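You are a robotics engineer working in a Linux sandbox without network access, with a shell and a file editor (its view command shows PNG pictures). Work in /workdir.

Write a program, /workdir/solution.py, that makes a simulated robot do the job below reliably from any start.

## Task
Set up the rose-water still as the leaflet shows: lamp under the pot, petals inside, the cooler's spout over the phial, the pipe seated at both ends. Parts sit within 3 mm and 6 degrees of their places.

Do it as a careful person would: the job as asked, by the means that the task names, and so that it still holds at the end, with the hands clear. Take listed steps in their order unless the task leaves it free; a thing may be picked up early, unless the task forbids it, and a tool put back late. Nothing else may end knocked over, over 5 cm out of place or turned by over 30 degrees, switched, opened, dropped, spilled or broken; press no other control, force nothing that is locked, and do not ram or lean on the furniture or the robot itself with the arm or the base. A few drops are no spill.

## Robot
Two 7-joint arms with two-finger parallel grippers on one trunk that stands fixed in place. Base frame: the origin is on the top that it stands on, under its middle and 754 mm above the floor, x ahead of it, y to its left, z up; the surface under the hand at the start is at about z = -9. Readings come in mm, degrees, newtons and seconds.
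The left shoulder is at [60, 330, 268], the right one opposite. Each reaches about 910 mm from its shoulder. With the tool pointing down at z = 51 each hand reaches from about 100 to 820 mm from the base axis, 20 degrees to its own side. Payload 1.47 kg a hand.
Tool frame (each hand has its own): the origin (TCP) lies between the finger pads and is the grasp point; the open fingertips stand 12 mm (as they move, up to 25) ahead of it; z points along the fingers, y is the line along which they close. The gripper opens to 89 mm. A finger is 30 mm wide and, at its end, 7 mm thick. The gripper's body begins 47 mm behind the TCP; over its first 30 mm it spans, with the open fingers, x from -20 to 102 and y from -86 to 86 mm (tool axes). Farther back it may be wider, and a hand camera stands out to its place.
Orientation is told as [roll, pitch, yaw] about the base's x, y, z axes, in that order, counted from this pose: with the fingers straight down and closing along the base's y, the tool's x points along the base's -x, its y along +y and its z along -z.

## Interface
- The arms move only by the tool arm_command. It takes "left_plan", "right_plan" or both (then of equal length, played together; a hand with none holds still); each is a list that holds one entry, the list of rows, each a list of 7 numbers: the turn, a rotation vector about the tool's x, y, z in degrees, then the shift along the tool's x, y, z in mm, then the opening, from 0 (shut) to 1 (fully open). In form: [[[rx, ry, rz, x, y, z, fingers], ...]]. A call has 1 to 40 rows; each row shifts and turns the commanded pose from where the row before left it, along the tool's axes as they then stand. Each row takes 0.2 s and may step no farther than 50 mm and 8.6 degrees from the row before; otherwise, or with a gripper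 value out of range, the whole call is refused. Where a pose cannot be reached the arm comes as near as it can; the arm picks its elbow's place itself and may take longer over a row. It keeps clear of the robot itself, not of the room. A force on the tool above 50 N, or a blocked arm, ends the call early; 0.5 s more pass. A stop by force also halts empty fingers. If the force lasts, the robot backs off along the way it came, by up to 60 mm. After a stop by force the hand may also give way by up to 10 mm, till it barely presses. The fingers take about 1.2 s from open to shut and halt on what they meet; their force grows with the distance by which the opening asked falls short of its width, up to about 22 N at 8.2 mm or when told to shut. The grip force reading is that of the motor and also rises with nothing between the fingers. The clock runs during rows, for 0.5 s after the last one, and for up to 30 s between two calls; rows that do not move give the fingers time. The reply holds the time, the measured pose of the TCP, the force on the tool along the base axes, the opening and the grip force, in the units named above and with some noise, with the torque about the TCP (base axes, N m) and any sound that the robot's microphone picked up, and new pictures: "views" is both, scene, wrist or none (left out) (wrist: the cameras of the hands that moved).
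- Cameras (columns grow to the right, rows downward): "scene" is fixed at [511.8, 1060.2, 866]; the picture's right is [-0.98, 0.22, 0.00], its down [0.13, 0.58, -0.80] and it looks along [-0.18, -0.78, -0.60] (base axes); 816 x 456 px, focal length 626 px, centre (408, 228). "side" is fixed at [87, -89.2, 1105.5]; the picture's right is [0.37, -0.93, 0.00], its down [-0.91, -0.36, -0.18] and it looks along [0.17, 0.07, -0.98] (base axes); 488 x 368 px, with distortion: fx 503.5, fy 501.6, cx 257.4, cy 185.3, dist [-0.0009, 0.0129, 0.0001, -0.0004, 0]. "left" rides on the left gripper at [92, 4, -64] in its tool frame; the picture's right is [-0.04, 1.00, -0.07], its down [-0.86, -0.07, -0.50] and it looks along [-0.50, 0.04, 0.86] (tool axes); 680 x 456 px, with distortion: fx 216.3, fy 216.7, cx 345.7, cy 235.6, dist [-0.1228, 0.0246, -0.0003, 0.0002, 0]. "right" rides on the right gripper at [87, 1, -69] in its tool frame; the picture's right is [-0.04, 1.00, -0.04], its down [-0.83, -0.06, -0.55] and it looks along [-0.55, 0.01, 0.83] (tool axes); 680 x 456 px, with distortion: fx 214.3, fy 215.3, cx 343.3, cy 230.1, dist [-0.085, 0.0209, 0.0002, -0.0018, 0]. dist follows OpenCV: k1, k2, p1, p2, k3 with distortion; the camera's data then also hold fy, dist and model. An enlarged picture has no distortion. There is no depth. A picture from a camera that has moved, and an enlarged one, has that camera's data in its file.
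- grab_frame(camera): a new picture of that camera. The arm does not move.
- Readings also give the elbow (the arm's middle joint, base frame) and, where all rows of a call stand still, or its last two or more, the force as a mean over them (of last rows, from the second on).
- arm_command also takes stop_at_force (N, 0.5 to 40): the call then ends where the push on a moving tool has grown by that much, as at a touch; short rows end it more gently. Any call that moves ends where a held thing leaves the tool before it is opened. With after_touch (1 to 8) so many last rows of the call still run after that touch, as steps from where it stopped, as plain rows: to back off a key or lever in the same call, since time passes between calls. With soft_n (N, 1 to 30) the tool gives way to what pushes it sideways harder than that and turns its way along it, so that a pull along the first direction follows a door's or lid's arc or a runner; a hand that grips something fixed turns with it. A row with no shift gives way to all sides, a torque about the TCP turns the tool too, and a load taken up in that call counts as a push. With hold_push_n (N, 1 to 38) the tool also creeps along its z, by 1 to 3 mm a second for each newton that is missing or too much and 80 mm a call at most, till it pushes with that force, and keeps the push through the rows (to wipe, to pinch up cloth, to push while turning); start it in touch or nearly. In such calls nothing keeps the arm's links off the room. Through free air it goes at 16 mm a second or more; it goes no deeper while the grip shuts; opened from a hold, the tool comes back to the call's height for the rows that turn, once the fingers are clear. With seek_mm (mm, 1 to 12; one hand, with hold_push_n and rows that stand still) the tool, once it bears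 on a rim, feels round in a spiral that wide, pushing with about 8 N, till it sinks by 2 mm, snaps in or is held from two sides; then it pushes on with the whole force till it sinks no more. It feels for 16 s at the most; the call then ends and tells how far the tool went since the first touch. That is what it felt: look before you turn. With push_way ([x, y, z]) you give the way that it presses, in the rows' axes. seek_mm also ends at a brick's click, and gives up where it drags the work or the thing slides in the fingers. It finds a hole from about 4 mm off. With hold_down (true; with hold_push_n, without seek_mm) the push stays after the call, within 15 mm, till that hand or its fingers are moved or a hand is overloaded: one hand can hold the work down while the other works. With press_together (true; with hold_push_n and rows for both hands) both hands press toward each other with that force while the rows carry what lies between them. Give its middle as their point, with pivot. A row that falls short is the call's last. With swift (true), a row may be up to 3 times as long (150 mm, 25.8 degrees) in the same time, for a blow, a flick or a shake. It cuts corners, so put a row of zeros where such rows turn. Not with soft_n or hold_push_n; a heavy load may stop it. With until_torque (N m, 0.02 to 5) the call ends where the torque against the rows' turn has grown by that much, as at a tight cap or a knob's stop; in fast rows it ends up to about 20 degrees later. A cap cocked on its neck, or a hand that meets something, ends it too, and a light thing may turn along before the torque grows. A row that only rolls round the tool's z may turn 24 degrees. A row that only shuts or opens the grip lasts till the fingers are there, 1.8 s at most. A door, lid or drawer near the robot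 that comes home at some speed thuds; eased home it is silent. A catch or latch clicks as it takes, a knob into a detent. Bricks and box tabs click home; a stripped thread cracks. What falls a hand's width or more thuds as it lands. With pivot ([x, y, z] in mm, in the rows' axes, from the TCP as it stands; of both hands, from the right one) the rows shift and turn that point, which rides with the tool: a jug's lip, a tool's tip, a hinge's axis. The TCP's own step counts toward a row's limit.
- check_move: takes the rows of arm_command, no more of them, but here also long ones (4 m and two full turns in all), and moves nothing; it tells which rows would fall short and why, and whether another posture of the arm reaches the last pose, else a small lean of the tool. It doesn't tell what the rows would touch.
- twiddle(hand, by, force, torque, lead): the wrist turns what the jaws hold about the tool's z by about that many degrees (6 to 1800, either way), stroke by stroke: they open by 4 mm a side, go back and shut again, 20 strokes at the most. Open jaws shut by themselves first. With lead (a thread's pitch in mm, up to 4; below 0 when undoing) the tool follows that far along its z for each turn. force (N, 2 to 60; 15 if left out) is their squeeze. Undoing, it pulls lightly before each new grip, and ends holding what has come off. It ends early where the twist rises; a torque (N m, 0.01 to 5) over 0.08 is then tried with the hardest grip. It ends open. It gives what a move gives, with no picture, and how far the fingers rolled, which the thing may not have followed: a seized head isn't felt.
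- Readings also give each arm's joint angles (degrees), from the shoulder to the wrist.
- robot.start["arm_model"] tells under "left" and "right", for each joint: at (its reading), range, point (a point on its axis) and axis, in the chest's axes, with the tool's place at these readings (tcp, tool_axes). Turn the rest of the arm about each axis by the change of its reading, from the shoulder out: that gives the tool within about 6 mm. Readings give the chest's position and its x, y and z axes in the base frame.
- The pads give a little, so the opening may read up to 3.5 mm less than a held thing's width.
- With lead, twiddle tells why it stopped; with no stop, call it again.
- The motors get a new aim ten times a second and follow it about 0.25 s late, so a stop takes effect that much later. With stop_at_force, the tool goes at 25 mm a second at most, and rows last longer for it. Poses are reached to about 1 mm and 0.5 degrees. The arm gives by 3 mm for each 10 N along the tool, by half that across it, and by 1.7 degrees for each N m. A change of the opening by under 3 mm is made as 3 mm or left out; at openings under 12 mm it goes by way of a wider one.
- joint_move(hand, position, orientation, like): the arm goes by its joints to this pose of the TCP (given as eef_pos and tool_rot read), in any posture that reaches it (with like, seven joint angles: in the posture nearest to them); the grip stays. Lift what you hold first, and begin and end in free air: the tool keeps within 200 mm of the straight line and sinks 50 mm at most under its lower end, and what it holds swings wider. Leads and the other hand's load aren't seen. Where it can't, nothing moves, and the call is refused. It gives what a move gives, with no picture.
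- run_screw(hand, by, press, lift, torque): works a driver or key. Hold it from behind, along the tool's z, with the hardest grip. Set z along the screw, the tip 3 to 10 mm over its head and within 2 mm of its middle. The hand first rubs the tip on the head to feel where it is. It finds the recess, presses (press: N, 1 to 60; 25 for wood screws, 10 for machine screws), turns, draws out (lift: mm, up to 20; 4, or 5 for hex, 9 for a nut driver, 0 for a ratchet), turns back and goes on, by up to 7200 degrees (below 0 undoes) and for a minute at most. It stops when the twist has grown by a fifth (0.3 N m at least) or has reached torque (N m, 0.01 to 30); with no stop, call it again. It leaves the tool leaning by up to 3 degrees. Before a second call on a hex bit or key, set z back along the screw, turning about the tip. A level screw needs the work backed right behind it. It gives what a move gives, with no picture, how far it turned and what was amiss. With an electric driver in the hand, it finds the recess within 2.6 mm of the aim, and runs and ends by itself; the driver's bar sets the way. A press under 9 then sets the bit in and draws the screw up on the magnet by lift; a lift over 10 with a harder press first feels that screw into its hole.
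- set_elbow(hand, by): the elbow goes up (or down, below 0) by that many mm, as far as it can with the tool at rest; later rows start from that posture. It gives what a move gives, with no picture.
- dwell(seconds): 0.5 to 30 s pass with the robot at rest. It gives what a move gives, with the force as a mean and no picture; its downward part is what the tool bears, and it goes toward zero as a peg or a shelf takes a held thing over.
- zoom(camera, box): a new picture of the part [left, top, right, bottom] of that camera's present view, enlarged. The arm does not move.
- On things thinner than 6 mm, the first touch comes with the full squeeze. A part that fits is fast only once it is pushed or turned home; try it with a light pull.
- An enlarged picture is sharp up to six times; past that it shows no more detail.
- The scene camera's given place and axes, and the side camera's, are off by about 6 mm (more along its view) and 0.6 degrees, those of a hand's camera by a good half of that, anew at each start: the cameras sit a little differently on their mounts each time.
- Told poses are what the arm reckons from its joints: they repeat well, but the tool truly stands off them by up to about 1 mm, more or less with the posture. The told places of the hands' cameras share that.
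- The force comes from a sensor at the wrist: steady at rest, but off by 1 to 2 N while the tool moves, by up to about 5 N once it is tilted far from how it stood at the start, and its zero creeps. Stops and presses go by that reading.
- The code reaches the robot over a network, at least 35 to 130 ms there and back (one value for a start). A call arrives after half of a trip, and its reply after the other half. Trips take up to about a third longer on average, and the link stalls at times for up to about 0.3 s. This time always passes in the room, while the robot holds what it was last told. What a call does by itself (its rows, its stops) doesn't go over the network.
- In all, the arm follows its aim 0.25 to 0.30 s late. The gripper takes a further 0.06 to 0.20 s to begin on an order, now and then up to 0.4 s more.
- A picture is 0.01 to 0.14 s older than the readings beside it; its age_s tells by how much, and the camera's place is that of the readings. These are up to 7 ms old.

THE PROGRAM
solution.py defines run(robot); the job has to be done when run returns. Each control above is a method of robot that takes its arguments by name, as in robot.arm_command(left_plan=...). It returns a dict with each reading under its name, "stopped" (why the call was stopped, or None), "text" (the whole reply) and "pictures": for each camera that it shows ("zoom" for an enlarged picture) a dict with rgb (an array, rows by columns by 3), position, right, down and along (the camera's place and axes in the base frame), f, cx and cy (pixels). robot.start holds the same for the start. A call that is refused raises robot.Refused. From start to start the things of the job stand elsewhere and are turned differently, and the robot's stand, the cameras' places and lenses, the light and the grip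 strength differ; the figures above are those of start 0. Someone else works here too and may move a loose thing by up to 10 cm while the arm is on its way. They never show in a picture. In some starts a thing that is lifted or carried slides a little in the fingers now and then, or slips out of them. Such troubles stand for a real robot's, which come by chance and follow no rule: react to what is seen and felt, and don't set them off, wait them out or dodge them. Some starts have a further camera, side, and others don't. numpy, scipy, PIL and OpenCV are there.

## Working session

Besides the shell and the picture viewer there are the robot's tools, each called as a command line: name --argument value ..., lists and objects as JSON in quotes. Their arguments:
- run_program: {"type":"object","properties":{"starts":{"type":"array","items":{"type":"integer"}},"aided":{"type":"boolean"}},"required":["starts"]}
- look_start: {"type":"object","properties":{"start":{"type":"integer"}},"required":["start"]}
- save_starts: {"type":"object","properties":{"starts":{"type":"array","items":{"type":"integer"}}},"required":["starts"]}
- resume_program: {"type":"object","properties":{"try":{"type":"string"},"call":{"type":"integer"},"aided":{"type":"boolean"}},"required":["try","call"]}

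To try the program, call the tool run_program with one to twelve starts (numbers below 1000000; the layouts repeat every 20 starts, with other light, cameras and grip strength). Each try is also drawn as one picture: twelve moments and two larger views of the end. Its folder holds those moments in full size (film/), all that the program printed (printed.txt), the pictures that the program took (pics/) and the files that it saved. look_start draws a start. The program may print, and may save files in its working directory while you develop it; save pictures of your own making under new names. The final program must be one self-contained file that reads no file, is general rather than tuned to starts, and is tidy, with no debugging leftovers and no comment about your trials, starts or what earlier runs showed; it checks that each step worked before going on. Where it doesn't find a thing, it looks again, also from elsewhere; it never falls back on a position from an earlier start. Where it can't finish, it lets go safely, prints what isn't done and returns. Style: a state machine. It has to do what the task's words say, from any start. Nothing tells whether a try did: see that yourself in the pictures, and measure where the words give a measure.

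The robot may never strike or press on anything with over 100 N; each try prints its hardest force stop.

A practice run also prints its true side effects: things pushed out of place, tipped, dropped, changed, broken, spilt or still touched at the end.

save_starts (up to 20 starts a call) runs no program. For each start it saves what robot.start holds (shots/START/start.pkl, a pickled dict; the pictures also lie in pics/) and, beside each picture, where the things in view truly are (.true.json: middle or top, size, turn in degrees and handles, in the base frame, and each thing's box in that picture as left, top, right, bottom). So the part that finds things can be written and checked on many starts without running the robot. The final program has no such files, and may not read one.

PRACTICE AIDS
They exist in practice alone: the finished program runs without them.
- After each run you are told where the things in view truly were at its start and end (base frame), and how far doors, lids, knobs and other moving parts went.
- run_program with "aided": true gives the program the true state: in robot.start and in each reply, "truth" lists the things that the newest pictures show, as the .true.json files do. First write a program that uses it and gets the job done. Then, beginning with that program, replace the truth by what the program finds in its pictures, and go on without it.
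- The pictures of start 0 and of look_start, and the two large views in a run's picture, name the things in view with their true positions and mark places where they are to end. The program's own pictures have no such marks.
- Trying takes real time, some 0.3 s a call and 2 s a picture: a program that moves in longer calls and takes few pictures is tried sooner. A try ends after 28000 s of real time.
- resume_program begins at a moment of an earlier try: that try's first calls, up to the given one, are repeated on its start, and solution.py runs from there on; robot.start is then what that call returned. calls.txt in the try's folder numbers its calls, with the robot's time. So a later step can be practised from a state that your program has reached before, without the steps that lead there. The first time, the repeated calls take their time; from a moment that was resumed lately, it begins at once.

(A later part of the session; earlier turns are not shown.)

```bash
cd /workdir && cat src/e_find.py src/d_view.py
```

```text
# ---------------------------------------------------------------- finding things

WORK_DEPTH = 460.0        # the parts lie within this distance ahead
WORK_AREA = np.array([[50.0, -700.0], [WORK_DEPTH + 120, 700.0]])


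class Thing:
    """A part at a pose."""

    def __init__(self, kind, pose):
        self.kind, self.pose = kind, pose
        self.points = pose(kind.shape.skin)
        self.middle = (self.points.min(0) + self.points.max(0)) / 2
        self.radius = norm(self.points - self.middle).max()

    def hides(self, points, eye):
        hidden = norm(np.cross(self.middle - eye, unit(points - eye))) < self.radius
        back = self.pose.inv
        hidden[hidden] = self.kind.shape.hides(back(points[hidden]), back(eye))
        return hidden

    def overlaps(self, other):
        return np.mean(cKDTree(other.points).query(self.points, distance_upper_bound=5)[0] < 5) > 0.2

    def tint(self, view):
        core = self.pose(core_points(self.kind))
        core = core[view.shows(core)]
        return float(self.kind.tint(*(c[view.lookup(core)] for c in view.colours)).mean()) if len(core) else 0.0


def core_points(kind):
    """A few points that lie well within the part's silhouette from any side."""
    skin = kind.shape.skin
    picks = skin[np.random.default_rng(0).choice(len(skin), 24, replace=False)]
    return np.array([skin[norm(skin - p) < 25].mean(0) for p in picks])


def unhidden(view, others):
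    def shown(points):
        keep = view.shows(points)
        for other in others:
            keep[keep] = ~other.hides(points[keep], view.camera.t)
        return keep

    return shown


def nudged(thing, x):
    return thing.pose.turned(turn(x[3:6]), thing.middle).shifted(x[:3])


def match(thing, views, others, spread, reach, load=None):
    """The shift, turn and growth that fit a thing to the views, as the last view has it, and the quality.

    Each earlier view may be off by as much as the arm's reckoning drifts on the way from there.
    """
    def sighting(k, view):
        def place(x):
            drift = x[7 + 3 * k:10 + 3 * k] if view is not views[-1] else 0
            return view.camera.shifted(drift).inv @ nudged(thing, x), 1 + x[6]

        blinds = list(others) + ([Thing(load.kind, view.tool @ load.pose)] if load else [])
        return Sighting(view, thing.kind.shape, place, unhidden(view, blinds))

    ways = [views[-1].tool.inv @ view.tool for view in views[:-1]]
    drifts = [min(views[0].most_drift, 0.002 * norm(way.t) + 0.008 * norm(turn_vector(way.R))) for way in ways]
    spread = np.r_[spread, np.zeros(7 - len(spread)), np.repeat(drifts, 3)]
    return fit([sighting(k, view) for k, view in enumerate(views)], spread, reach)


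def refine(thing, views, others, spread, reach, load=None):
    x, quality = match(thing, views, others, spread, reach, load)
    return Thing(thing.kind, nudged(thing, x)), quality


def with_spout(thing, views, others):
    """A part turned about its axis to where the views show its spout, and how well the spout shows."""
    spout, best = thing.kind.spout, (0.0, thing.pose)
    for spin in range(0, 360, 12):
        def pose(x):
            return thing.pose @ Pose(rz(spin + x[0]), x[1:])

        body = Thing(thing.kind, thing.pose @ Pose(rz(spin + 180)))
        sightings = [Sighting(view, spout, lambda x, view=view: (view.camera.inv @ pose(x), 1),
                              unhidden(view, others + [body])) for view in views]
        x, quality = fit(sightings, (5, 0.7, 0.7, 1.5), 8, starts=12)
        seen = Thing(replace(thing.kind, shape=spout), pose(x))
        shown = max(s.shown(seen.points).mean() * np.sqrt(seen.tint(s.view)) for s in sightings)
        best = max(best, (quality * min(1, shown / 0.6), thing.pose @ Pose(rz(spin + x[0]))), key=lambda pair: pair[0])
    return Thing(thing.kind, best[1]), best[0]


def table_top(views, height):
    """Points on the bare table, known by the colour that is commonest in its middle."""
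    spots = grid(*WORK_AREA, 15) + height * Z
    patches = spots[:, None] + 12 * spokes(8)
    bare = np.zeros(len(spots), bool)
    for view in views:
        hues = np.stack([c[view.lookup(patches)] for c in view.colours[:2]], -1)
        seen = view.frames(patches).all(1) & view.shows(spots)
        central = hues[seen & (np.abs(spots[:, 1]) < 500)].mean(1)
        if len(central):
            commonest = central[cKDTree(central).query_ball_point(central, 0.08, return_length=True).argmax()]
            bare |= seen & (norm(hues - commonest) < 0.1).all(1)
    return spots[bare]


def guesses(kind, stances, view, ground):
    """Poses on the ground, in any of the stances and turned any way, that suit colours and edges; best first."""
    skin, core = kind.shape.skin, core_points(kind)
    middle = (skin.min(0) + skin.max(0)) / 2
    radius = norm(skin - middle).max()
    slack = np.clip(radius / 22, 2, 6)
    spots = ground(1.4 * slack)
    spots = spots[view.frames(spots + 30 * Z)]
    reach = 2 * round(slack * view.focal[0] / view.camera.t[2]) + 1
    edges = np.array([cv2.dilate(m, np.ones((reach, reach))) for m in view.edge_maps])
    tint = kind.tint(*view.colours)
    found = []
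    for stance in stances:
        lever = radius * (norm(stance[:2, 2]) if kind.round else 1)
        for R in rz(np.linspace(0, 360, int(2.5 * lever / slack) + 1, endpoint=False)) @ stance:
            feet = spots - R @ middle * (1, 1, 0) - (skin @ R[2]).min() * Z
            feet = feet[tint[view.lookup(feet[:, None] + core[:3] @ R.T)].mean(1) > 0.25]
            tiles = (feet[:, :2] // 140) @ (1, 100)
            for tile in np.unique(tiles):
                near = feet[tiles == tile]
                pose = Pose(R, near.mean(0))
                points, tangents, weights = kind.shape.outline(pose.inv(view.camera.t), 72)
                way = view.project(pose(points + tangents)) - view.project(pose(points))
                direction = np.round(heading(way.T) / 22.5 + 4).astype(int) % 8
                for some, keep in ((np.s_[::4], 100), (np.s_[:], 1)):
                    rows, columns = view.lookup(near[:, None] + points[some] @ R.T)
                    colour = tint[view.lookup(near[:, None] + core[some] @ R.T)].mean(1)
                    score = edges[direction[some], rows, columns] @ weights[some] / weights.sum() * np.sqrt(colour)
                    near = near[np.argsort(-score)[:keep]]
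                found.append((score.max(), Pose(R, near[0])))
    chosen = []
    for _, pose in sorted(found, key=lambda pair: -pair[0]):
        if all(norm(pose(core) - other(core)).mean() > 0.35 * radius for other in chosen):
            chosen.append(pose)
            yield Thing(kind, pose)


def in_plain_view(thing, views, others):
    """The largest share of a thing that any of the views has a clear line to."""
    return max(unhidden(view, others)(thing.points[::5]).mean() for view in views)


def search(kind, stances, views, others, ground, ruled_out):
    """The likeliest place of a part in the views, away from the places ruled out, and its score."""
    def possible(thing):
        return (in_plain_view(thing, [view], others) > 0.6 and not any(map(thing.overlaps, others))
                and all(norm(thing.middle - place) > 20 for place in ruled_out))

    best, best_score, tried = None, 0.0, []
    for view in views:
        for guess in islice(filter(possible, islice(guesses(kind, stances, view, ground), 80)), 4):
            if all(norm(guess.points - thing.points).mean() > 6 for thing in tried):
                seeing = [v for v in views if v.shows(guess.points[::5]).mean() > 0.4]
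                thing, quality = refine(guess, seeing, others, (4, 4, 4, 5, 5, 5), 10)
                tried += [guess, thing]
                score = quality * np.sqrt(min(1, thing.tint(view) / 0.7))
                if score > best_score and possible(thing):
                    best, best_score = thing, score
    return best, best_score


def fit_mount(mount, views):
    """The hand camera's true mount, from where it sees its own finger pads, and the quality."""
    def moved(x):
        return Pose(turn(x[3:]) @ mount.R, mount.t + x[:3])

    sightings = [Sighting(view, pads_shape(view.width), lambda x: (moved(x).inv, 1), view.frames) for view in views]
    x, quality = fit(sightings, (3, 3, 5, 0.3, 0.3, 0.3), 18, starts=96)
    return moved(x), quality
# ---------------------------------------------------------------- pictures and edge fitting

def camera_pose(picture):
    return Pose(np.stack([picture["right"], picture["down"], picture["along"]], 1), picture["position"])


class View:
    """A picture with its lens, the camera's pose and the hand that carried the camera."""

    def __init__(self, picture, camera, tool, width):
        self.rgb = np.ascontiguousarray(picture["rgb"], np.uint8)
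        self.camera, self.tool, self.width, self.most_drift = camera, tool, width, 0.8
        self.focal = np.array([picture["f"], picture.get("fy", picture["f"])], float)
        self.centre = np.array([picture["cx"], picture["cy"]], float) - 0.5
        self.dist = picture.get("dist")
        self.size = np.array(self.rgb.shape[1::-1])
        tones = np.sqrt(cv2.GaussianBlur(self.rgb.astype(np.float32), (0, 0), 0.9) + 6)
        self.slopes = [cv2.Sobel(tones, cv2.CV_32F, *order, scale=1 / 8) for order in ((1, 0), (0, 1))]
        self.grain = float(np.quantile(norm(self.slopes[0][::3, ::3]), 0.4))

    def relative_to(self, frame):
        """The same view with another frame for its world, in which its place is exact."""
        view = copy(self)
        view.camera, view.tool, view.most_drift = frame.inv @ self.camera, frame.inv @ self.tool, 0.0
        return view

    def pixels(self, local):
        """Pixel positions of points given in the camera's own axes."""
        p = local[..., :2] / np.maximum(local[..., 2:], 1.0)
        if self.dist is not None:
            k1, k2, p1, p2, k3 = self.dist
            r2 = dot(p, p)[..., None]
            p = p * (1 + r2 * (k1 + r2 * (k2 + r2 * k3)) + 2 * dot(p, (p2, p1))[..., None]) + r2 * (p2, p1)
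        return p * self.focal + self.centre

    def project(self, points):
        return self.pixels(self.camera.inv(points))

    def frames(self, points):
        p = self.project(points)
        return ((p > 2) & (p < self.size - 3)).all(-1) & (self.camera.inv(points)[..., 2] > 20)

    def shows(self, points):
        """Which points lie in the picture and are not behind the hand's own gripper."""
        back = self.tool.inv
        blinds = gripper_boxes(self.width) + [[-0.7], [0.7]]
        return self.frames(points) & ~behind_boxes(blinds, back(points), back(self.camera.t))

    def edge_strength(self, across, along):
        """0 to 1: how clearly colour slopes across and along a direction make an edge."""
        excess = np.maximum(across - 1.5 * along - 1.2 * self.grain, 0)
        return excess / (excess + 0.05 + self.grain)

    @cached_property
    def colours(self):
        """Redness, yellowness and lightness of each pixel."""
        smooth = cv2.GaussianBlur(self.rgb.astype(np.float32), (0, 0), 1.2)
        red, green, blue = cv2.split(np.log(smooth + 12))
        return red - green, green - blue, smooth.max(-1)

    @cached_property
    def edge_maps(self):
        """Edge strength for each of eight directions of the edge's normal."""
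        gx, gy = self.slopes
        across = [norm(gx * np.float32(x) + gy * np.float32(y)) for x, y, _ in rz(np.arange(8) * 22.5) @ X]
        return [self.edge_strength(across[k], across[k - 4]) for k in range(8)]

    def lookup(self, points):
        """Row and column of the pixel that shows each point."""
        p = np.clip(self.project(points).round(), 0, self.size - 1).astype(int)
        return p[..., 1], p[..., 0]

    def edges_near(self, pixels, normals, reach, most=10):
        """The clearest edges that cross each normal: their offsets in pixels and strengths."""
        offsets = np.arange(-reach, reach + 1)
        grid = (pixels[:, None] + offsets[:, None] * normals[:, None]).astype(np.float32)
        gx, gy = (cv2.remap(s, grid, None, cv2.INTER_LINEAR) for s in self.slopes)
        nx, ny = normals.T.astype(np.float32)[..., None, None]
        across, along = norm(gx * nx + gy * ny), norm(gy * nx - gx * ny)
        before, here, after = across[:, :-2], across[:, 1:-1], across[:, 2:]
        strength = self.edge_strength(here, along[:, 1:-1]) * ((here > before) & (here >= after))
        peak = offsets[1:-1] + np.clip((after - before) / np.maximum(4 * here - 2 * before - 2 * after, 1e-6), -1, 1)
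        best = np.argsort(-strength, axis=1)[:, :most]
        return np.take_along_axis(peak, best, 1), np.take_along_axis(strength, best, 1)


class Sighting:
    """A shape in a view. place(x) gives its pose in the camera's axes and its scale for unknowns x."""

    def __init__(self, view, shape, place, shown, most=360):
        self.view, self.shape, self.place, self.shown, self.most = view, shape, place, shown, most

    def measure(self, x, spread, reach):
        """How each outline point moves with x, and which edges lie near it, all in mm."""
        pose, scale = self.place(x * spread)
        points, tangents, weights = self.shape.outline(pose.inv.t / scale, self.most)
        keep = self.shown(self.view.camera(pose(points * scale)))
        points, tangents, weights = points[keep], tangents[keep], weights[keep]
        if len(points) < 4:
            return None
        local = pose(points * scale)
        pixels = self.view.pixels(local)
        normals = unit(self.view.pixels(pose((points + 0.2 * tangents) * scale)) - pixels)[:, ::-1] * (1, -1)
        mm = np.median(local[:, 2]) / self.view.focal[0]
        slopes = []
        for step in np.eye(len(x)) * 0.02:
            moved, moved_scale = self.place((x + step) * spread)
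            slopes.append(dot(self.view.pixels(moved(points * moved_scale)) - pixels, normals) * mm / 0.02)
        offsets, strengths = self.view.edges_near(pixels, normals, int(np.clip(reach / mm, 6, 110)))
        return np.array(slopes).T, offsets * mm, strengths, weights, np.full(len(points), mm)


def fit(sightings, spread, reach, starts=48):
    """Unknowns x (each about 0 +- spread) that lay the outlines on edges, and the share that match."""
    spread = np.array(spread, float)
    x, quality = np.zeros(len(spread)), 0.0
    random = np.random.default_rng(0)
    for reach, count in ((reach, starts), (min(reach, 3.0), starts // 3), (1.5, 1)):
        found = [m for m in (s.measure(x, spread, reach) for s in sightings) if m]
        if not found:
            return x * spread, 0.0
        slopes, offsets, strengths, weights, mm = (np.concatenate(c).astype(np.float32) for c in zip(*found))
        scatter = np.linalg.inv(np.eye(len(x)) + slopes.T @ slopes / len(slopes) * len(x) / (0.5 * reach) ** 2)
        steps = random.standard_normal((max(count, 1), len(x))) @ np.linalg.cholesky(scatter).T
        steps[0] = 0
        for blur in np.geomspace(max(reach / 5, 0.35), 0.2, 9):
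            width = np.maximum(blur, 0.9 * mm).astype(np.float32)
            gaps = offsets - (steps.astype(np.float32) @ slopes.T)[..., None]
            match = strengths * np.exp(np.maximum(-0.5 * (gaps / width[:, None]) ** 2, -30))
            target = offsets[np.arange(len(offsets)), match.argmax(-1)]
            match = match.max(-1)
            merit = 0.15 * match @ weights - 0.5 * dot(x + steps, x + steps)
            pull = 0.15 * match * weights / width ** 2
            normal = (pull[:, None] * slopes.T) @ slopes + np.eye(len(x))
            steps = np.linalg.solve(normal, ((pull * target) @ slopes - x)[..., None])[..., 0]
        best = merit.argmax()
        x = x + steps[best]
        close = (np.abs(gaps[best]) < np.maximum(0.5, 1.1 * mm)[:, None]) & (strengths > 0.2)
        quality = float(close.any(-1) @ weights / max(weights.sum(), 25.0))
    return x * spread, quality
```

```bash
cd /workdir && cat dev.py rep.sh sf.py build.sh; cat src/c_parts.py src/c_robot.py
```

```text
# ======== development tracing
import pickle as _pk, time as _tm, traceback as _tb
np.set_printoptions(precision=2,suppress=True,linewidth=200)
_L=[]; _n=[0]; _depth=[0]; _F=[]
def _log(*a): _L.append(' '.join(map(str,a)))
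_print=print
def print(*a): _log('PRINT',*a)
def _vd(v): return (dict(rgb=v.rgb,f=v.focal[0],fy=v.focal[1],cx=v.centre[0]+.5,cy=v.centre[1]+.5),(v.camera.R,v.camera.t),(v.tool.R,v.tool.t),v.width)
def _td(t): return t and (t.kind.name,t.pose.R,t.pose.t,float(t.kind.shape.skin[:,2].max()))
_match=match
def match(thing,views,others,spread,reach,load=None,**k):
    x,q=_match(thing,views,others,spread,reach,load,**k)
    if not _depth[0]:
        new=Thing(thing.kind,nudged(thing,x))
        _log(f'  fit#{len(_F)}',thing.kind.name,len(views),f'q {q:.2f}','dx',x[:6],x[6:] if len(x)>7 else '','at',new.pose.t,f'tilt {new.pose.tilt:.1f}','' if thing.kind.round else f'yaw {heading(new.pose.R[:,0]):.1f}')
        _F.append((_td(thing),_td(new),[_vd(v) for v in views],[_td(o) for o in others],_td(load),spread,reach,q))
    return x,q
_search=search
def search(kind,stances,views,others,*a,**k):
    _depth[0]+=1; t=_tm.time()
    try: th,sc=_search(kind,stances,views,others,*a,**k)
    finally: _depth[0]-=1
    _log(f'  search#{len(_F)}',kind.name,len(stances),f'{sc:.2f}',th and (th.middle,round(float(th.pose.tilt),1),round(float(heading(th.pose.R[:,0])))),f'{_tm.time()-t:.1f}s')
    _F.append((_td(Thing(kind,Pose())),_td(th),[_vd(v) for v in views],[_td(o) for o in others],None,None,0,sc))
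    return th,sc
_fm=fit_mount
def fit_mount(m,v):
    r=_fm(m,v); _log('  mount',r[0].t-m.t,turn_vector(r[0].R@m.R.T),round(r[1],2)); return r
_follow=Arm.follow
def _f(s,poses,*a,**k):
    r=_follow(s,poses,*a,**k)
    _log('  follow',s.name[0],len(poses),'->',s.tool.t,"err",s.tool.t-poses[-1].t,f'{norm(turn_vector(s.tool.R.T@poses[-1].R)):.1f}d w {s.width} F',s.force,(r or '')[:90]); return r
Arm.follow=_f
_swing=Arm.swing
def _s(s,t):
    r=_swing(s,t); _log('  swing',s.name[0],t.t.round(),'' if r else ('FAILED',s.posture(t)[0]),s.joints.round()); return r
Arm.swing=_s
_cf=Arm.can_follow
def _c(s,p):
    r=_cf(s,p)
    if not r: _log('  cannot follow',len(p),p[-1].t,_last[0][:300])
    return r
Arm.can_follow=_c
_last=['']; _clock=[0]
class _Spy:
    def __init__(s,r): s._r=r; s.start=r.start; s.Refused=r.Refused
    def __getattr__(s,n):
        def call(**k):
            try: o=getattr(s._r,n)(**k)
            except s.Refused as e: _log('  REFUSED',n,str(e)[:200]); raise
            _last[0]=o.get('text',''); _clock[0]=o.get('clock',_clock[0])
            for key in o:
                if 'sound' in key or 'heard' in key: _log('  SOUND',o[key])
            _truth(o)
            return o
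        return call
_T={}
_N=dict(stand='still stand',lamp='spirit lamp',phial='blue phial',pot='copper still pot',basket='petal basket',dome='onion dome',cooler='coil cooler',pipe='swan-neck pipe')
_TL={}
def _truth(o):
    tr=o.get('truth')
    if not tr: return
    for t in (tr['things'] if isinstance(tr,dict) else tr):
        if not all(k in t for k in ('tilt','yaw','size','centre')): continue
        p=_TL.get(t['name']); _T[t['name']]=t
        held=_J and _J[0].load is not None and _N[_J[0].name]==t['name']
        if not held and (p is None or norm(np.subtract(p['centre'],t['centre']))>2.5 or abs(p['tilt']-t['tilt'])>2):
            if p: _log('  TRUTH',t['name'],p['centre'],'->',t['centre'],'yaw',t['yaw'],'tilt',t['tilt'],'size',t['size'])
            _TL[t['name']]=t
def _verdict():
    if 'still stand' not in _T: return
    st=_T['still stand']; s=max(st['size'])/300; yaw=st['yaw']
    if 'stand' in _J[0].things:
        y=heading(_J[0].things['stand'].pose.R[:,0])
        if abs(wrap(y-yaw))<1: yaw=y
    o='VERDICT'; ok=True
    for n,(x,z) in dict(lamp=(-85,37.5),phial=(112,50.5),pot=(-85,112.5),basket=(-85,151.5),dome=(-85,186),cooler=(68.5,147.3),pipe=(-17.5,228)).items():
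        t=_T.get(_N[n])
        if not t: o+=f' {n}:?'; continue
        d=rz(-yaw)@(np.subtract(t['centre'],st['centre']))-np.array([x,0,z-48])*s
        a=max(t['tilt'],abs(wrap(t['yaw']-yaw)) if n in('cooler','pipe') else 0)
        o+=f' {n}:{norm(d):.1f}/{a:.0f}'; ok&=norm(d)<3 and a<6
    _log(o,'OK' if ok else 'BAD',f't={_clock[0]}')
_J=[]
_seated=Job.seated
def _se(s,n,**k):
    r=_seated(s,n,**k)
    if all(c in s.things for c in s.kinds[n].rests_on):
        off=s.seat_of(n).inv@s.things[n].pose; m=s.kinds[n].shape.skin[:,2].max()/2*Z
        if norm(off.t)<60: _log('  seated',n,r,off(m)-m,f'tilt {off.tilt:.1f}','' if s.kinds[n].round else turn_vector(off.R))
    return r
Job.seated=_se
for _k in [k for k in vars(Job) if k.startswith('do_')]:
    def _w(s,_o=getattr(Job,_k),_k=_k):
        _log(f'== {_k[3:].upper()} {s.name} t={_clock[0]} real={_tm.time()-_T0:.0f}'); return _o(s)
    setattr(Job,_k,_w)
_T0=_tm.time()
def run(robot):
    try:
        _truth(robot.start); spy=_Spy(robot); _J.append(Job(spy)); _J[0].run()
        if _T: spy.grab_frame(camera='scene'); _verdict()
    except Exception: _log('CRASH',_tb.format_exc()); _print('CRASH')
    finally:
        open('log.txt','w').write('\n'.join(_L)+'\n'); _pk.dump(_F,open('fits.pkl','wb'))
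#!/bin/bash
cd /workdir; for d in runs/$1_*; do echo "## $d"; grep -E "^PRINT|VERDICT|CRASH|REFUSED|Error" $d/log.txt | grep -v "is set up" | cut -c1-130 | uniq -c | sed 's/^ *1 //' | head -${2:-14}
grep "^==" $d/log.txt | awk '{printf "%s%s ", substr($2,1,3), ($2=="LOCATE"?":"$3:"")} END {print $NF}' | sed -E 's/CHO LOC:[a-z]+ APP GRA CAR SEA CHE /+/g; s/CHO //g'; done
# usage: sf.py run_dir fit_ids... : overlays (green = result, red = start)
from lib import *
def mk(td):
    if td is None: return None
    k=[k for k in KS if k.name==td[0]][0]; return Thing(k.scaled(td[3]/k.shape.skin[:,2].max()),Pose(td[1],td[2]))
def mv(v): return View(v[0],Pose(*v[1]),Pose(*v[2]),v[3])
KS=still_kinds()
def fits(d): return pickle.load(open(glob.glob(f'runs/{d}/fits.pkl')[0],'rb'))
def crop(im,v,t,size=(420,315)):
    p=v.project(t.points); lo,hi=p.min(0),p.max(0); lo=np.maximum(lo,0); hi=np.minimum(hi,v.size); c=(lo+hi)/2
    h=max((hi-lo)[0]/4,(hi-lo)[1]/3,20)*.62*np.array([4,3]); s=size[0]/(2*h[0])
    M=np.array([[s,0,-(c[0]-h[0])*s],[0,s,-(c[1]-h[1])*s]]); return cv2.warpAffine(im,M,size,flags=cv2.INTER_AREA),M
def tile(v,ts,size=(420,315)):
    im,M=crop((255*(v.rgb[...,::-1]/255.)**.75).astype(np.uint8),v,ts[-1][0],size)
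    for t,col in ts:
        P,T,w=t.kind.shape.outline(t.pose.inv(v.camera.t),260); W=t.pose(P)
        for p in v.project(W[v.shows(W)])@M[:,:2].T+M[:,2]: cv2.circle(im,tuple(int(x) for x in p*16),9,col,-1,cv2.LINE_AA,4)
    return im
if __name__=='__main__':
    ims=[];L=[]
    for a in sys.argv[1:]:
        if '_' in a: F=fits(a); continue
        f=F[int(a.split(':')[0])]; t=mk(f[1]) or mk(f[0])
        for j,v in enumerate(f[2]):
            if ':' in a and str(j) not in a.split(':')[1]: continue
            ims.append(tile(mv(v),[(t,(0,255,0))])); L.append(f'{a} {t.kind.name} {f[-1]:.2f}')
    mosaic(ims,min(3,len(ims)),'w/m.png',labels=L)
#!/bin/bash
cd /workdir; if [ "$1" = final ]; then cat src/*.py > solution.py; else cat src/*.py dev.py $1 > solution.py; fi; python3 -c "import solution" && wc -l solution.py


# ---------------------------------------------------------------- the still's parts at nominal size

TRIPOD, PEDESTAL, PHIAL_RING = -85 * X, 50 * X, 112 * X
PIPE_HIGH_TIP, PIPE_LOW_TIP = np.array([-67.5, 0, 14.2]), np.array([67.5, 0, 0.0])


def socket_profile(foot, top):
    return [(9.05, foot, 0.6), (9.05, top, 0.7), (7, top, 0.4), (5.55, top - 1.65, 1), (5.55, foot + 1, 0),
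            (0, foot + 1, 0)]


def stand_shape():
    shape = Shape(2.5).slab(299.4, 135.4, 17.2)
    shape.lathe([(45, 66.4, 0), (47.9, 66.4, 0.3), (47.9, 72.2, 0.3), (42.9, 72.2, 0.1), (40, 69.2, 0.3),
                 (40, 66.4, 0.3), (45, 66.4, 0)], TRIPOD)
    for out in rz([-30, 90, 210]) @ X:
        shape.tube([TRIPOD + 56.7 * out + 17.2 * Z, TRIPOD + 45.8 * out + 66.4 * Z], 2.8, weight=0.6)
    shape.lathe([(28, 0, 0), (27, 0, 0.5), (27, 6.8, 0.3), (25.3, 6.8, 0.3), (25.3, 0, 0.5), (0, 0, 0)],
                TRIPOD + 17.2 * Z, weight=0.7)
    shape.lathe([(22, 0, 0), (22, 6, 0.5), (10.8, 12.9, 0.3), (10.8, 65, 0), (32.8, 65, 0), (32.8, 71, 0.3),
                 (31, 71, 0)], PEDESTAL + 17.2 * Z, weight=0.4)
    shape.lathe([(32, 0, 0), (31, 0, 0.4), (31, 7.6, 1), (30, 7.6, 0), (28.6, 6, 1), (28.6, 0, 0.4), (0, 0, 0)],
                PEDESTAL + 88.2 * Z)
    return shape.lathe([(24, 0, 0), (23.2, 0, 0.2), (23.2, 8, 1), (22.2, 8, 0), (21, 6.4, 1), (21, 0, 0.3), (0, 0, 0)],
                       PHIAL_RING + 17.2 * Z)


def lamp_shape():
    return Shape(1.2).lathe([(0, 0, 0), (23.9, 0, 1), (24, 13.45, 0.6), (19, 17.5, 0), (9, 19.5, 0.3),
                             (9, 34.6, 0.8), (3, 34.6, 0.6), (3, 38.6, 0.3), (0, 38.6, 0)])


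def phial_shape():
    return Shape(1.2).lathe([(0, 0, 0), (19.8, 0, 0.5), (20, 1.5, 0), (20, 41.4, 0.5), (9.85, 52.3, 0.3),
                             (9.85, 62.1, 0), (11.05, 64.6, 0.6), (7.85, 64.6, 0.8), (7.85, 47, 0), (0, 47, 0)])


def pot_shape():
    return Shape(2.0).lathe([(0, 0, 0), (27, 0, 0.5), (50.15, 16.65, 0), (56.1, 36.9, 0), (50.3, 54.3, 0),
                             (29.25, 71.3, 0.4), (29.25, 101.4, 0), (29.85, 103.6, 0.6), (27.4, 103.6, 1),
                             (26.5, 73, 0), (0, 73, 0)])


def basket_shape():
    return Shape(1.2).lathe([(0, 0, 0), (18.5, 0, 0.5), (20.05, 1.5, 0), (20.05, 21.7, 0.3), (25.1, 21.7, 0.5),
                             (25.1, 24.7, 0.5), (3, 24.7, 0), (3, 49.8, 0), (6.5, 52.9, 0), (6.5, 63.9, 0),
                             (5, 66, 0.4), (0, 66, 0)])


def dome_shape():
    return Shape(1.3).lathe([(0, 0, 0), (24, 0, 0.5), (25.6, 1.6, 0), (25.6, 11.8, 0.3), (29.7, 11.8, 0.5),
                             (29.7, 14.9, 0.6), (26.3, 14.9, 0.2), (29.35, 28.4, 0), (25.1, 39.8, 0),
                             (12.2, 50.7, 0.3)] + socket_profile(54.1, 68.2))


def spout_shape():
    return Shape(1.6).tube([(28, 0, 18.1), (56.4, 0, 16.8), (61, 0, 13.6), (62.2, 0, 9.9), (62.2, 0, 1)], 2.8, 1.5)


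def cooler_shape():
    shape = spout_shape().lathe([(0, 0, 0), (28, 0, 0.5), (28, 90.9, 0), (29, 94.4, 0.5), (24.8, 94.4, 1),
                                 (24.8, 63, 0), (0, 63, 0)])
    return shape.lathe([(0, 103.4, 0)] + socket_profile(103.4, 117.6))


def pipe_shape():
    shape = Shape(1.5).tube([(-67.5, 0, 35.8), (-67.5, 0, 51.4), (-66.2, 0, 58.4), (-61.1, 0, 63.2),
                             (-55.2, 0, 64.8), (55.3, 0, 53.2), (61.2, 0, 50.6), (66.3, 0, 44.1),
                             (67.5, 0, 37.3), (67.5, 0, 21.4)], 4.3)
    for tip in (PIPE_HIGH_TIP, PIPE_LOW_TIP):
        shape.lathe([(0, 0, 0), (4.8, 0, 0.5), (4.8, 15, 0)], tip, weight=0.3)
        shape.lathe([(4.8, 15, 0), (4.8, 21.5, 1), (0, 21.5, 0)], tip)
    return shape


def ramp(value, zero, one):
    return np.clip((value - zero) / (one - zero), 0, 1)


def dark_wood(red, yellow, light):
    return ramp(light, 165, 105) * (0.4 + 0.6 * ramp(red, 0.05, 0.25))


def brass(red, yellow, _):
    return ramp(yellow - 0.7 * red, 0.0, 0.45)


def copper(red, yellow, _):
    return ramp(red, 0.2, 0.6) * ramp(yellow, -0.15, 0.05)


def blue_glass(red, yellow, _):
    return ramp(red + yellow, -0.05, -0.4)


def petals_and_steel(red, yellow, _):
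    return np.maximum(ramp(red - 2 * yellow, 0, 0.4), 0.45 * ramp(np.abs(yellow - 0.05), 0.45, 0.25))


@dataclass
class Kind:
    """What a part looks like, how it is held and where it belongs."""
    name: str
    shape: Shape
    tint: Callable            # how well a colour fits, from its redness, yellowness and lightness
    seat: tuple = (0, 0, 0)   # its foot in the stand's axes
    entry: float = 0.0        # how deep it sinks into its seat
    grips: tuple = ()         # height of the grip, how far the pads may reach below it, width
    lying: tuple = ()         # rotations in which it can rest besides upright
    rests_on: tuple = ("stand",)
    covered_by: str = ""
    push: float = 5.0         # the force with which it is set into its seat
    askew: float = 4.0        # by how many degrees it may be off when seated
    round: bool = True
    flat: bool = False
    spout: Shape = None

    def scaled(self, scale):
        return replace(self, shape=self.shape.scaled(scale), seat=np.multiply(self.seat, scale),
                       entry=self.entry * scale, grips=np.multiply(self.grips, scale),
                       spout=self.spout and self.spout.scaled(scale))


def still_kinds():
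    return [
        Kind("stand", stand_shape(), dark_wood, rests_on=(), round=False),
        Kind("lamp", lamp_shape(), brass, seat=TRIPOD + 18.8 * Z, entry=6, grips=[(27.5, 6.5, 18)],
             lying=ry([125, 90]), covered_by="pot"),
        Kind("phial", phial_shape(), blue_glass, seat=PHIAL_RING + 19 * Z, entry=7,
             grips=[(30, 13, 40), (58.5, 5, 21)], lying=ry([90]), covered_by="cooler"),
        Kind("pot", pot_shape(), copper, seat=TRIPOD + 60.5 * Z, entry=12, grips=[(90, 14, 59)],
             lying=ry([36, 73, 112]), covered_by="dome", push=3.0, askew=2.0),
        Kind("basket", basket_shape(), petals_and_steel, seat=TRIPOD + 118.8 * Z, entry=45.4, grips=[(59, 8, 13)],
             lying=ry([76, 115]), rests_on=("pot",), covered_by="dome"),
        Kind("dome", dome_shape(), copper, seat=TRIPOD + 152.5 * Z, entry=11.8, grips=[(61.5, 6.5, 18)],
             lying=ry([90, 119]), rests_on=("pot",), covered_by="pipe"),
        Kind("cooler", cooler_shape(), copper, seat=PEDESTAL + 89 * Z, entry=7.6,
             grips=[(80, 16, 57), (110.5, 7, 18)], lying=ry(90) @ rz([70, 180, -70]), covered_by="pipe",
             round=False, spout=spout_shape()),
        Kind("pipe", pipe_shape(), copper, seat=(TRIPOD + PEDESTAL) / 2 + 194.4 * Z, entry=12, grips=[(59, 13, 8.6)],
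             lying=rx([90, -90]), rests_on=("dome", "cooler"), round=False, flat=True),
    ]


# ---------------------------------------------------------------- the robot's build

FULL_OPENING = 89.0
PAD_HALF_WIDTH, PAD_THICKNESS = 15.0, 7.0
UPPER_ARM, FOREARM, WRIST = np.array([[52.5, 0, 293], [-77.5, 0, 342.5], [-76, 0, 97]])
FLANGE_TO_TCP = 150.0
HAND_BOXES = np.array([((-40, -52, -250), (40, 52, -70)), ((-56, -19, -122), (-30, 19, -79)),
                       ((70, -32, -100), (117, 32, -52)), ((30, -25, -150), (105, 25, -85))], float)


def tip_reach(width):
    """How far the fingertips stand ahead of the TCP at this opening (parallelogram linkage)."""
    return np.sqrt(55.0 ** 2 - (width / 2 - 9) ** 2) - 30.0


def gripper_boxes(width):
    """Boxes (low, high) in the tool frame round the pads, their links and the palm."""
    y, tip = width / 2, tip_reach(width)
    finger = np.array([((-15, y, tip - 39), (15, y + 7.2, tip)),
                       ((-11, y + 7, tip - 42), (11, y + 14, tip - 9)),
                       ((-15, y + 2, tip - 54), (15, y + 20, tip - 37)),
                       ((-15, 13, -60), (15, y + 19, tip - 46)),
                       ((-9, y + 15, tip - 90), (9, y + 33, tip - 45)),
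                       ((-9, y + 30, tip - 90), (9, min(y + 54, 86), tip - 54))])
    mirrored = finger * (1, 0, 1) - finger[:, ::-1] * Y
    return np.concatenate([finger, mirrored, [((-26, -53, -200), (26, 53, -46))]])


def pads_shape(width):
    """The edges of the two pads that the hand's camera sees against the room."""
    shape, tip = Shape(0.8), tip_reach(width)
    for side in (1, -1):
        inner, outer = side * width / 2, side * (width / 2 + PAD_THICKNESS)
        for a, b in (((-15, inner, tip - 5), (-15, inner, tip - 30)), ((-11, inner, tip), (11, inner, tip)),
                     ((13.8, inner, tip - 1.2), (13.8, outer, tip - 1.2)),
                     ((15, outer, tip - 4), (15, outer, tip - 12))):
            shape.line(a, b, X, X)
    return shape
```

```bash
cd /workdir && grep -n "^==" runs/020_start78/log.txt | tail -62 | tr '\n' ';' | cut -c1-3000; echo; awk '/== LOCATE pipe/{f=1} f' runs/020_start78/log.txt | cut -c1-190 | head -150
```

```text
406:== LOCATE cooler t=618.8 real=830;415:== CHOOSE cooler t=626.5 real=837;416:== LOCATE pipe t=626.5 real=837;421:== APPROACH pipe t=635.2 real=846;424:== GRASP pipe t=641.8 real=850;433:== CARRY pipe t=652.6 real=859;436:== RECOVER pipe t=655.5 real=863;441:== INSPECT pipe t=659.0 real=866;453:== CHOOSE pipe t=665.9 real=872;454:== LOCATE dome t=665.9 real=872;467:== CHOOSE dome t=672.6 real=881;468:== LOCATE pipe t=672.6 real=881;475:== RECOVER pipe t=684.1 real=892;477:== INSPECT pipe t=687.7 real=894;489:== CHOOSE pipe t=695.2 real=901;490:== SURVEY dome t=695.2 real=901;503:== RECOVER dome t=732.4 real=941;505:== INSPECT dome t=735.8 real=943;515:== CHOOSE dome t=744.2 real=950;516:== SURVEY dome t=744.2 real=950;529:== RECOVER dome t=779.4 real=986;531:== INSPECT dome t=783.9 real=988;541:== CHOOSE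 dome t=789.4 real=993;542:== SURVEY dome t=789.4 real=993;550:== CHOOSE dome t=807.2 real=1035;551:== LOCATE dome t=807.2 real=1035;558:== CHOOSE dome t=841.5 real=1059;559:== LOCATE pipe t=841.5 real=1059;567:== APPROACH pipe t=853.3 real=1074;570:== GRASP pipe t=861.3 real=1079;576:== RECOVER pipe t=866.1 real=1084;579:== INSPECT pipe t=870.2 real=1087;592:== CHOOSE pipe t=882.3 real=1098;593:== LOCATE pipe t=882.3 real=1098;601:== APPROACH pipe t=894.9 real=1111;604:== GRASP pipe t=902.8 real=1115;613:== CARRY pipe t=912.9 real=1126;624:== SEAT pipe t=931.2 real=1147;628:== RECOVER pipe t=931.2 real=1149;630:== CARRY pipe t=933.5 real=1151;642:== SEAT pipe t=949.1 real=1171;651:== RECOVER pipe t=949.1 real=1173;653:== CARRY pipe t=951.3 real=1175;665:== SEAT pipe t=966.9 real=1194;674:== RECOVER pipe t=966.9 real=1196;676:== CARRY pipe t=969.1 real=1198;688:== SEAT pipe t=984.6 real=1217;697:== RECOVER pipe t=984.6 real=1219;699:== CARRY pipe t=986.8 real=1221;711:== SEAT pipe t=1003.9 real=1240;720:== RECOVER pipe t=1003.9 real=1242;722:== CARRY pipe t=1006.2 real=1244;734:== SEAT pipe t=1023.3 real=1265;743:== RECOVER pipe t=1023.3 real=1267;745:== CARRY pipe t=1025.5 real=1269;757:== SEAT pipe t=1042.4 real=1290;766:== RECOVER pipe t=1042.4 real=1292;768:== CARRY pipe t=1044.8 real=1294;780:== SEAT pipe t=1061.7 real=1314;789:== FINISH pipe t=1061.7 real=1316;790:== SET_ASIDE pipe t=1061.7 real=1316;792:== PUT_DOWN pipe t=1068.4 real=1325;

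== LOCATE pipe t=626.5 real=837
  swing r [ 412. -360.  285.]  [ -4. -18.  -1. 125.  -0.  81.   0.]
  swing r [ 271. -231.  285.]  [ 25. -62.   0. 155.   0.  76.  -0.]
  fit#126 pipe 2 q 0.86 dx [ 1.    0.02  1.55  3.49 -3.14  0.1 ] [ 0.   -0.05 -0.49 -0.18] at [ 381.84 -330.71   -2.22] tilt 0.1 yaw -95.6
  fit#127 pipe 1 q 0.84 dx [-0.49  0.68  0.9  -0.95  2.45  0.96]  at [ 379.96 -330.58   -1.29] tilt 2.7 yaw -94.6
== APPROACH pipe t=635.2 real=846
  swing r [ 382. -331.  285.]  [ -4. -31.   3. 136.   2.  75.  94.]
  follow r 2 -> [ 381.2 -330.6  122.9] err [-0.8   0.23 -0.37] 0.1d w 63.6 F [ 0.   0.3 -0.3] 
== GRASP pipe t=641.8 real=850
  follow r 2 -> [ 381.6 -330.8  123.1] err [-0.12 -0.05 -0.04] 0.4d w 24.4 F [ 0.2  0.  -0.2] 
  fit#128 pipe 1 q 0.81 dx [ 0.25 -1.22 -0.39  0.26  2.02  0.14]  at [ 380.93 -331.78   -2.59] tilt 2.1 yaw -95.4
  fit#129 pipe 1 q 0.90 dx [ 1.12 -1.76 -0.46 -0.07  0.29 -0.07]  at [ 382.8  -332.5    -2.68] tilt 0.4 yaw -95.6
  follow r 2 -> [ 382.9 -332.5   65.4] err [-0.32  0.04 -0.74] 0.4d w 24.4 F [ 0.1  0.  -0.2] 
  fit#130 pipe 1 q 0.92 dx [ 0.49  0.39 -0.42  0.24 -0.43 -0.03]  at [ 383.53 -331.98   -3.1 ] tilt 0.3 yaw -95.7
  follow r 1 -> [ 382.9 -332.5   65.6] err [-0.54 -0.2  -0.12] 0.1d w 24.4 F [ 0.  -0.3 -0.3] 
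  follow r 2 -> [ 382.8 -332.5   65.5] err [-0.45 -0.13 -0.18] 0.1d w 8.4 F [-0.1 -0.4 -0.2] 
  follow r 1 -> [ 382.8 -332.2   90.7] err [0.  0.3 0.2] 0.1d w 8.4 F [ 0.  -0.2 -0.9] 
== CARRY pipe t=652.6 real=859
  follow r 21 -> [ 373.7 -279.6  103.6] err [ 213.36 -217.7  -163.95] 175.1d w 0.0 F [ 0.   0.1 -0.2] stopped in row 7 (right hand): the held thing left the tool; the commanded pose is now t
PRINT pipe: the move was stopped in row 7 (right hand): the held thing left the tool; the commanded pose is now the measured one
== RECOVER pipe t=655.5 real=863
  SOUND thud
  TRUTH swan-neck pipe [384.0, -331.0, 32.0] -> [308.0, -352.0, 3.0] yaw -64.0 tilt 91 size [139.0, 10.0, 68.0]
  follow r 2 -> [ 373.6 -279.5  103.3] err [-0.1  0.1 -0.3] 0.1d w 7.9 F [ 0.1  0.  -0.6] 
  follow r 2 -> [ 373.4 -280.   285.9] err [-0.2  -0.5   0.75] 0.0d w 7.9 F [ 0.1  0.1 -0.2] 
== INSPECT pipe t=659.0 real=866
  swing r [241. -18. 285.]  [ 58. -14.   2. 120.   1.  84.  -0.]
  swing r [ 236. -175.  285.]  [ 41. -64.   0. 156.   1.  75.  -1.]
  fit#131 stand 2 q 0.78 dx [ 0.43  0.46 -0.52  0.01 -0.03 -0.05] [ 0.    0.1   0.   -0.02] at [195.37 -23.85 -10.59] tilt 0.1 yaw 117.7
  fit#132 phial 2 q 0.77 dx [-0.59 -2.43  0.17  0.53  1.34 -0.  ] [ 0.    0.05  0.19 -0.01] at [143.63  71.33   6.59] tilt 1.4 
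  fit#133 pot 2 q 0.77 dx [-0.88 -2.51 -0.39  2.39 -0.49  0.01] [ 0.    0.14  0.73 -0.26] at [233.38 -93.99  46.35] tilt 2.5 
  fit#134 dome 2 q 0.69 dx [-0.61 -1.7   0.55 -0.34  0.28  0.01] [ 0.    0.47  0.54 -0.45] at [233.32 -95.86 135.31] tilt 0.6 
  fit#135 cooler 2 q 0.83 dx [ 0.09  0.87 -1.09 -0.31 -0.09 -0.03] [ 0.    0.43  0.64 -0.29] at [172.64  19.4   73.85] tilt 0.1 yaw 116.6
  seated cooler True [ 0.96  0.2  -0.74] tilt 0.0 [-0.    0.03 -1.12]
  seated dome False [-3.24  1.05  0.84] tilt 2.4 
  seated pot True [-0.16  0.42 -1.09] tilt 2.6 
  seated phial True [ 0.56  1.16 -0.95] tilt 1.3 
== CHOOSE pipe t=665.9 real=872
== LOCATE dome t=665.9 real=872
  swing r [ 250. -236.  286.]  [ 27. -58.  -0. 151.  -0.  85.   0.]
  swing r [160. -64. 286.]  [ 68. -26.   2. 130.   0.  90.  -1.]
  fit#136 dome 2 q 0.80 dx [-0.12 -1.22  0.13  0.1  -0.26  0.12] [ 0.    0.16 -1.63 -0.03] at [233.35 -97.02 135.44] tilt 0.5 
  search#137 dome 1 0.00 None 0.2s
  search#138 dome 1 0.27 (array([ 280.75, -113.4 ,   41.4 ]), 14.6, -83) 0.3s
  search#139 dome 2 0.27 (array([ 275.47, -123.1 ,   34.97]), 116.2, 41) 1.2s
  search#140 dome 1 0.19 (array([ 261.09, -132.89,  168.12]), 5.1, 0) 0.2s
  search#141 dome 1 0.38 (array([234.02, -95.64, 170.48]), 17.4, 28) 0.5s
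  search#142 dome 2 0.33 (array([230.46, -97.79, 165.18]), 121.4, -33) 1.2s
  seated dome True [-2.02  0.98  1.03] tilt 2.3 
  fit#143 pot 2 q 0.81 dx [ 0.34 -1.07  0.89 -1.17  0.86  0.02] [ 0.    0.46 -1.88 -0.  ] at [232.98 -96.07  47.22] tilt 1.4 
  seated dome True [-1.55 -0.42  0.13] tilt 1.0 
== CHOOSE dome t=672.6 real=881
== LOCATE pipe t=672.6 real=881
  swing r [ 265. -393.  286.]  [-16. -70.  -0. 158.  -0.  78.   0.]
  swing r [ 326. -190.  286.]  [ 27. -35.   1. 138.   0.  77.  -0.]
  fit#144 pipe 2 q 0.06 dx [-1.22 -0.36 -0.4  -1.26 -2.5  -0.87] [0.   0.01 0.14 0.04] at [ 374.38 -280.09   -3.32] tilt 2.8 yaw -67.2
  search#145 pipe 1 0.28 (array([ 339.54, -314.57,   24.17]), 2.5, -74) 0.9s
  search#146 pipe 2 0.45 (array([ 348.02, -323.7 ,    2.15]), 86.9, 116) 1.0s
PRINT pipe: it is no longer where it was
== RECOVER pipe t=684.1 real=892
  follow r 2 -> [ 325.6 -189.6  285.6] err [0. 0. 0.] 0.0d w 16.1 F [ 0.3 -0.1 -0.5] 
== INSPECT pipe t=687.7 real=894
  swing r [241. -18. 286.]  [ 58. -13.   2. 120.   0.  85.  -1.]
  swing r [ 237. -174.  286.]  [ 41. -64.   0. 156.   0.  75.  -1.]
  fit#147 stand 2 q 0.73 dx [ 0.02 -0.1   0.11  0.02 -0.01 -0.05] [ 0.    0.19  0.09 -0.1 ] at [195.4  -23.94 -10.47] tilt 0.1 yaw 117.6
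  fit#148 phial 2 q 0.76 dx [-0.17 -0.31  0.05 -0.15  0.01  0.  ] [ 0.    0.01  0.02 -0.  ] at [143.46  70.93   6.64] tilt 1.3 
  fit#149 pot 2 q 0.76 dx [-0.41  1.02 -0.48  1.02 -0.96 -0.03] [ 0.    0.17  0.78 -0.29] at [233.4  -94.16  46.76] tilt 2.4 
  fit#150 dome 2 q 0.68 dx [ 0.1   1.2   0.03 -0.16  0.3   0.01] [ 0.    0.56  0.52 -0.45] at [233.28 -95.91 135.47] tilt 0.6 
  fit#151 cooler 2 q 0.83 dx [-0.03  0.02  0.02 -0.02 -0.01  0.06] [ 0.    0.55  0.71 -0.45] at [172.64  19.4   73.87] tilt 0.1 yaw 116.6
  seated cooler True [ 1.09  0.17 -0.84] tilt 0.1 [ 0.01  0.06 -1.01]
  seated dome False [-3.08  1.23  0.6 ] tilt 2.4 
  seated pot True [-0.06  0.38 -0.78] tilt 2.4 
  seated phial True [ 0.46  1.51 -1.03] tilt 1.3 
== CHOOSE pipe t=695.2 real=901
== SURVEY dome t=695.2 real=901
  swing r [ 368. -169.  360.]  [ 28. -34.  -0. 129.  -0.  75.  -0.]
  swing r [ 358. -370.  360.]  [ -7. -43.  -0. 134.  -0.  79.   0.]
  swing r [ 184. -710.  398.]  [-69. -14.  -2. 103.  -0.  90.   0.]
  swing l [371. 155. 360.]  [ 31. -32.  -1. 127.  -1.  74.   2.]
  swing l [368. 361. 360.]  [ -5. -41.  -0. 133.  -0.  78.   2.]
  search#152 pipe 1 0.54 (array([ 500.98, -112.07,   23.53]), 8.2, -92) 11.0s
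  swing l [335. -52. 286.]  [ 52. -22.   2. 142.   0.  27.   1.]
  swing l [561. -35. 286.]  [40. 30. -5. 66.  2. 83. -0.]
  fit#153 pipe 2 q 0.18 dx [ 0.71  0.32 -0.43 -2.79 -1.14  1.04] [ 0.   -0.06 -0.1   0.03] at [ 506.25 -114.2    -9.29] tilt 10.4 yaw -91.0
  search#154 pipe 1 0.36 (array([ 514.45, -124.78,   29.44]), 7.1, 87) 0.7s
  search#155 pipe 2 0.49 (array([ 521.59, -132.7 ,   -3.72]), 90.2, 94) 0.9s
PRINT dome: cannot find: pipe
== RECOVER dome t=732.4 real=941
  follow l 2 -> [561.3 -35.2 285.8] err [0. 0. 0.] 0.0d w 34.1 F [ 0.4 -0.7 -0.2] 
== INSPECT dome t=735.8 real=943
  swing l [199. 136. 286.]  [ 56. -85.   1. 169.  -2.  64.   4.]
  swing l [131. -69. 286.]  [ 84.  -7.  -4. 114.  -0.  82.   2.]
  fit#156 stand 2 q 0.76 dx [ 1.05  1.1  -0.74  0.01  0.04 -0.01] [ 0.   -0.1   0.17 -0.02] at [196.41 -22.83 -11.21] tilt 0.1 yaw 117.6
  fit#157 phial 2 q 0.79 dx [ 2.9   0.95 -0.35 -0.24 -0.38  0.01] [ 0.    0.2  -0.19 -0.06] at [146.57  71.75   6.29] tilt 0.9 
  fit#158 pot 2 q 0.85 dx [ 1.34  1.73  0.33 -1.46  0.56  0.03] [ 0.   -0.29  1.04  0.05] at [234.25 -93.69  47.07] tilt 0.8 
  fit#159 cooler 2 q 0.83 dx [ 0.55  0.71 -0.05 -0.29  0.27  0.15] [ 0.   -0.34  0.66  0.2 ] at [172.96  19.83  73.89] tilt 0.5 yaw 116.8
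  seated cooler True [ 1.02  0.83 -0.11] tilt 0.4 [ 0.35  0.23 -0.85]
  seated pot True [ 0.39 -0.14  0.35] tilt 0.9 
  seated phial True [-0.54 -0.04 -0.68] tilt 0.8 
== CHOOSE dome t=744.2 real=950
== SURVEY dome t=744.2 real=950
  swing l [229. 170. 360.]  [ 41. -57.   1. 140.   1.  86.   1.]
  swing l [220. 355. 360.]  [ -8. -70.   0. 143.  -1.  98.   4.]
  swing l [184. 711. 398.]  [-70. -14.  -2. 104.  -1.  90.   1.]
  swing r [ 229. -183.  360.]  [ 40. -59.   0. 141.   0.  87.  -0.]
  swing r [ 209. -363.  360.]  [-12. -72.  -0. 144.  -0.  99.   0.]
  search#160 pipe 1 0.47 (array([156.77, -78.59,  28.78]), 2.6, 118) 9.6s
  swing r [ 230. -120.  286.]  [ 50. -39.   1. 140.   1.  82.  -1.]
  swing r [174.  10. 286.]  [ 69. -10.   2. 117.   0.  89.  -0.]
  fit#161 pipe 2 q 0.10 dx [ 0.55 -0.9  -0.41  0.53  0.29  1.39] [ 0.    0.01  0.03 -0.  ] at [158.01 -79.03  -4.26] tilt 2.4 yaw 119.0
  search#162 pipe 1 0.07 (array([133.42, -31.01,  36.63]), 4.9, 18) 0.7s
  search#163 pipe 2 0.08 (array([104.77, -70.62,  -1.41]), 89.1, -71) 1.2s
PRINT dome: cannot find: pipe
== RECOVER dome t=779.4 real=986
  follow r 2 -> [174.1   9.3 285.7] err [0. 0. 0.] 0.0d w 24.0 F [-0.1  0.4 -0.4] 
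== INSPECT dome t=783.9 real=988
  swing r [268. -68. 286.]  [ 51. -22.   1. 128.   0.  81.  -0.]
  swing r [138.  10. 286.]  [ 76. -18.   1. 124.   0.  82.  -0.]
  fit#164 stand 2 q 0.78 dx [-1.57 -1.36  0.27  0.03  0.07  0.02] [ 0.    0.   -0.07 -0.05] at [194.79 -24.17 -10.95] tilt 0.2 yaw 117.6
  fit#165 phial 2 q 0.75 dx [-1.39 -1.    1.78  0.53 -0.29 -0.01] [ 0.    0.24  0.05 -0.08] at [145.34  71.03   8.08] tilt 0.8 
  fit#166 pot 2 q 0.75 dx [-0.91 -2.53 -0.03  0.46  1.19  0.02] [ 0.    0.39 -0.06  0.14] at [232.31 -95.83  47.06] tilt 1.8 
  fit#167 cooler 2 q 0.82 dx [-0.39 -1.54  0.78  0.64 -0.28 -0.15] [ 0.    0.46 -0.3  -0.14] at [172.81  18.92  74.52] tilt 0.2 yaw 116.6
  seated cooler True [ 0.42 -0.04  0.21] tilt 0.3 [-0.24 -0.16 -1.03]
  seated pot True [-0.89 -0.1   0.14] tilt 1.7 
  seated phial True [-0.3  -0.41  0.73] tilt 0.7 
== CHOOSE dome t=789.4 real=993
== SURVEY dome t=789.4 real=993
  swing r [ 283. -177.  360.]  [ 34. -50.   0. 137.   0.  81.  -1.]
  swing r [ 268. -366.  360.]  [-10. -61.  -0. 141.  -0.  90.   0.]
  swing r [ 184. -710.  398.]  [-69. -14.  -2. 103.  -1.  90.   1.]
  swing l [285. 163. 360.]  [ 35. -48.   1. 136.   0.  80.   1.]
  swing l [279. 358. 360.]  [ -8. -59.   0. 141.   0.  88.   2.]
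  search#168 pipe 1 0.39 (array([ 183.85, -123.46,   31.98]), 6.8, 117) 9.8s
  search#169 pipe 2 0.67 (array([ 303.67, -354.56,   -2.92]), 86.4, -64) 17.3s
== CHOOSE dome t=807.2 real=1035
== LOCATE dome t=807.2 real=1035
  swing l [286.  43. 286.]  [ 50. -37.   1. 146.   0.  52.   1.]
  swing l [ 277. -110.  286.]  [65. 19. -2. 81.  1. 98.  1.]
  fit#170 dome 2 q 0.85 dx [ 0.44  2.07 -0.11  0.16 -0.56  0.12] [0.   0.03 1.09 0.29] at [234.03 -93.75 135.36] tilt 0.3 
  seated dome True [-4.61 -1.01  0.15] tilt 1.5 
  fit#171 pot 2 q 0.85 dx [ 0.43  3.33  0.49 -0.82 -1.36 -0.01] [ 0.   -0.05  1.08  0.34] at [233.91 -93.22  47.54] tilt 0.5 
  seated dome True [-0.3   0.42 -0.26] tilt 0.3 
== CHOOSE dome t=841.5 real=1059
== LOCATE pipe t=841.5 real=1059
  swing l [184. 711. 398.]  [-69. -14.  -3. 103.  -1.  90.   1.]
  swing r [ 338. -375.  286.]  [ -9. -34.  -0. 137.  -0.  82.   0.]
  swing r [ 195. -258.  286.]  [ 28. -81.  -0. 158.  -0.  93.   0.]
  fit#172 pipe 2 q 0.74 dx [-1.38  0.52 -1.49 -2.27  3.3   0.06] [ 0.   -0.7  -0.15  0.12] at [ 274.78 -365.56   -4.  ] tilt 90.4 yaw -64.2
  search#173 pipe 1 0.35 (array([ 280.69, -399.98,   26.56]), 8.2, 175) 0.8s
  search#174 pipe 2 0.78 (array([ 303.19, -356.58,   -0.55]), 92.7, -64) 1.1s
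```

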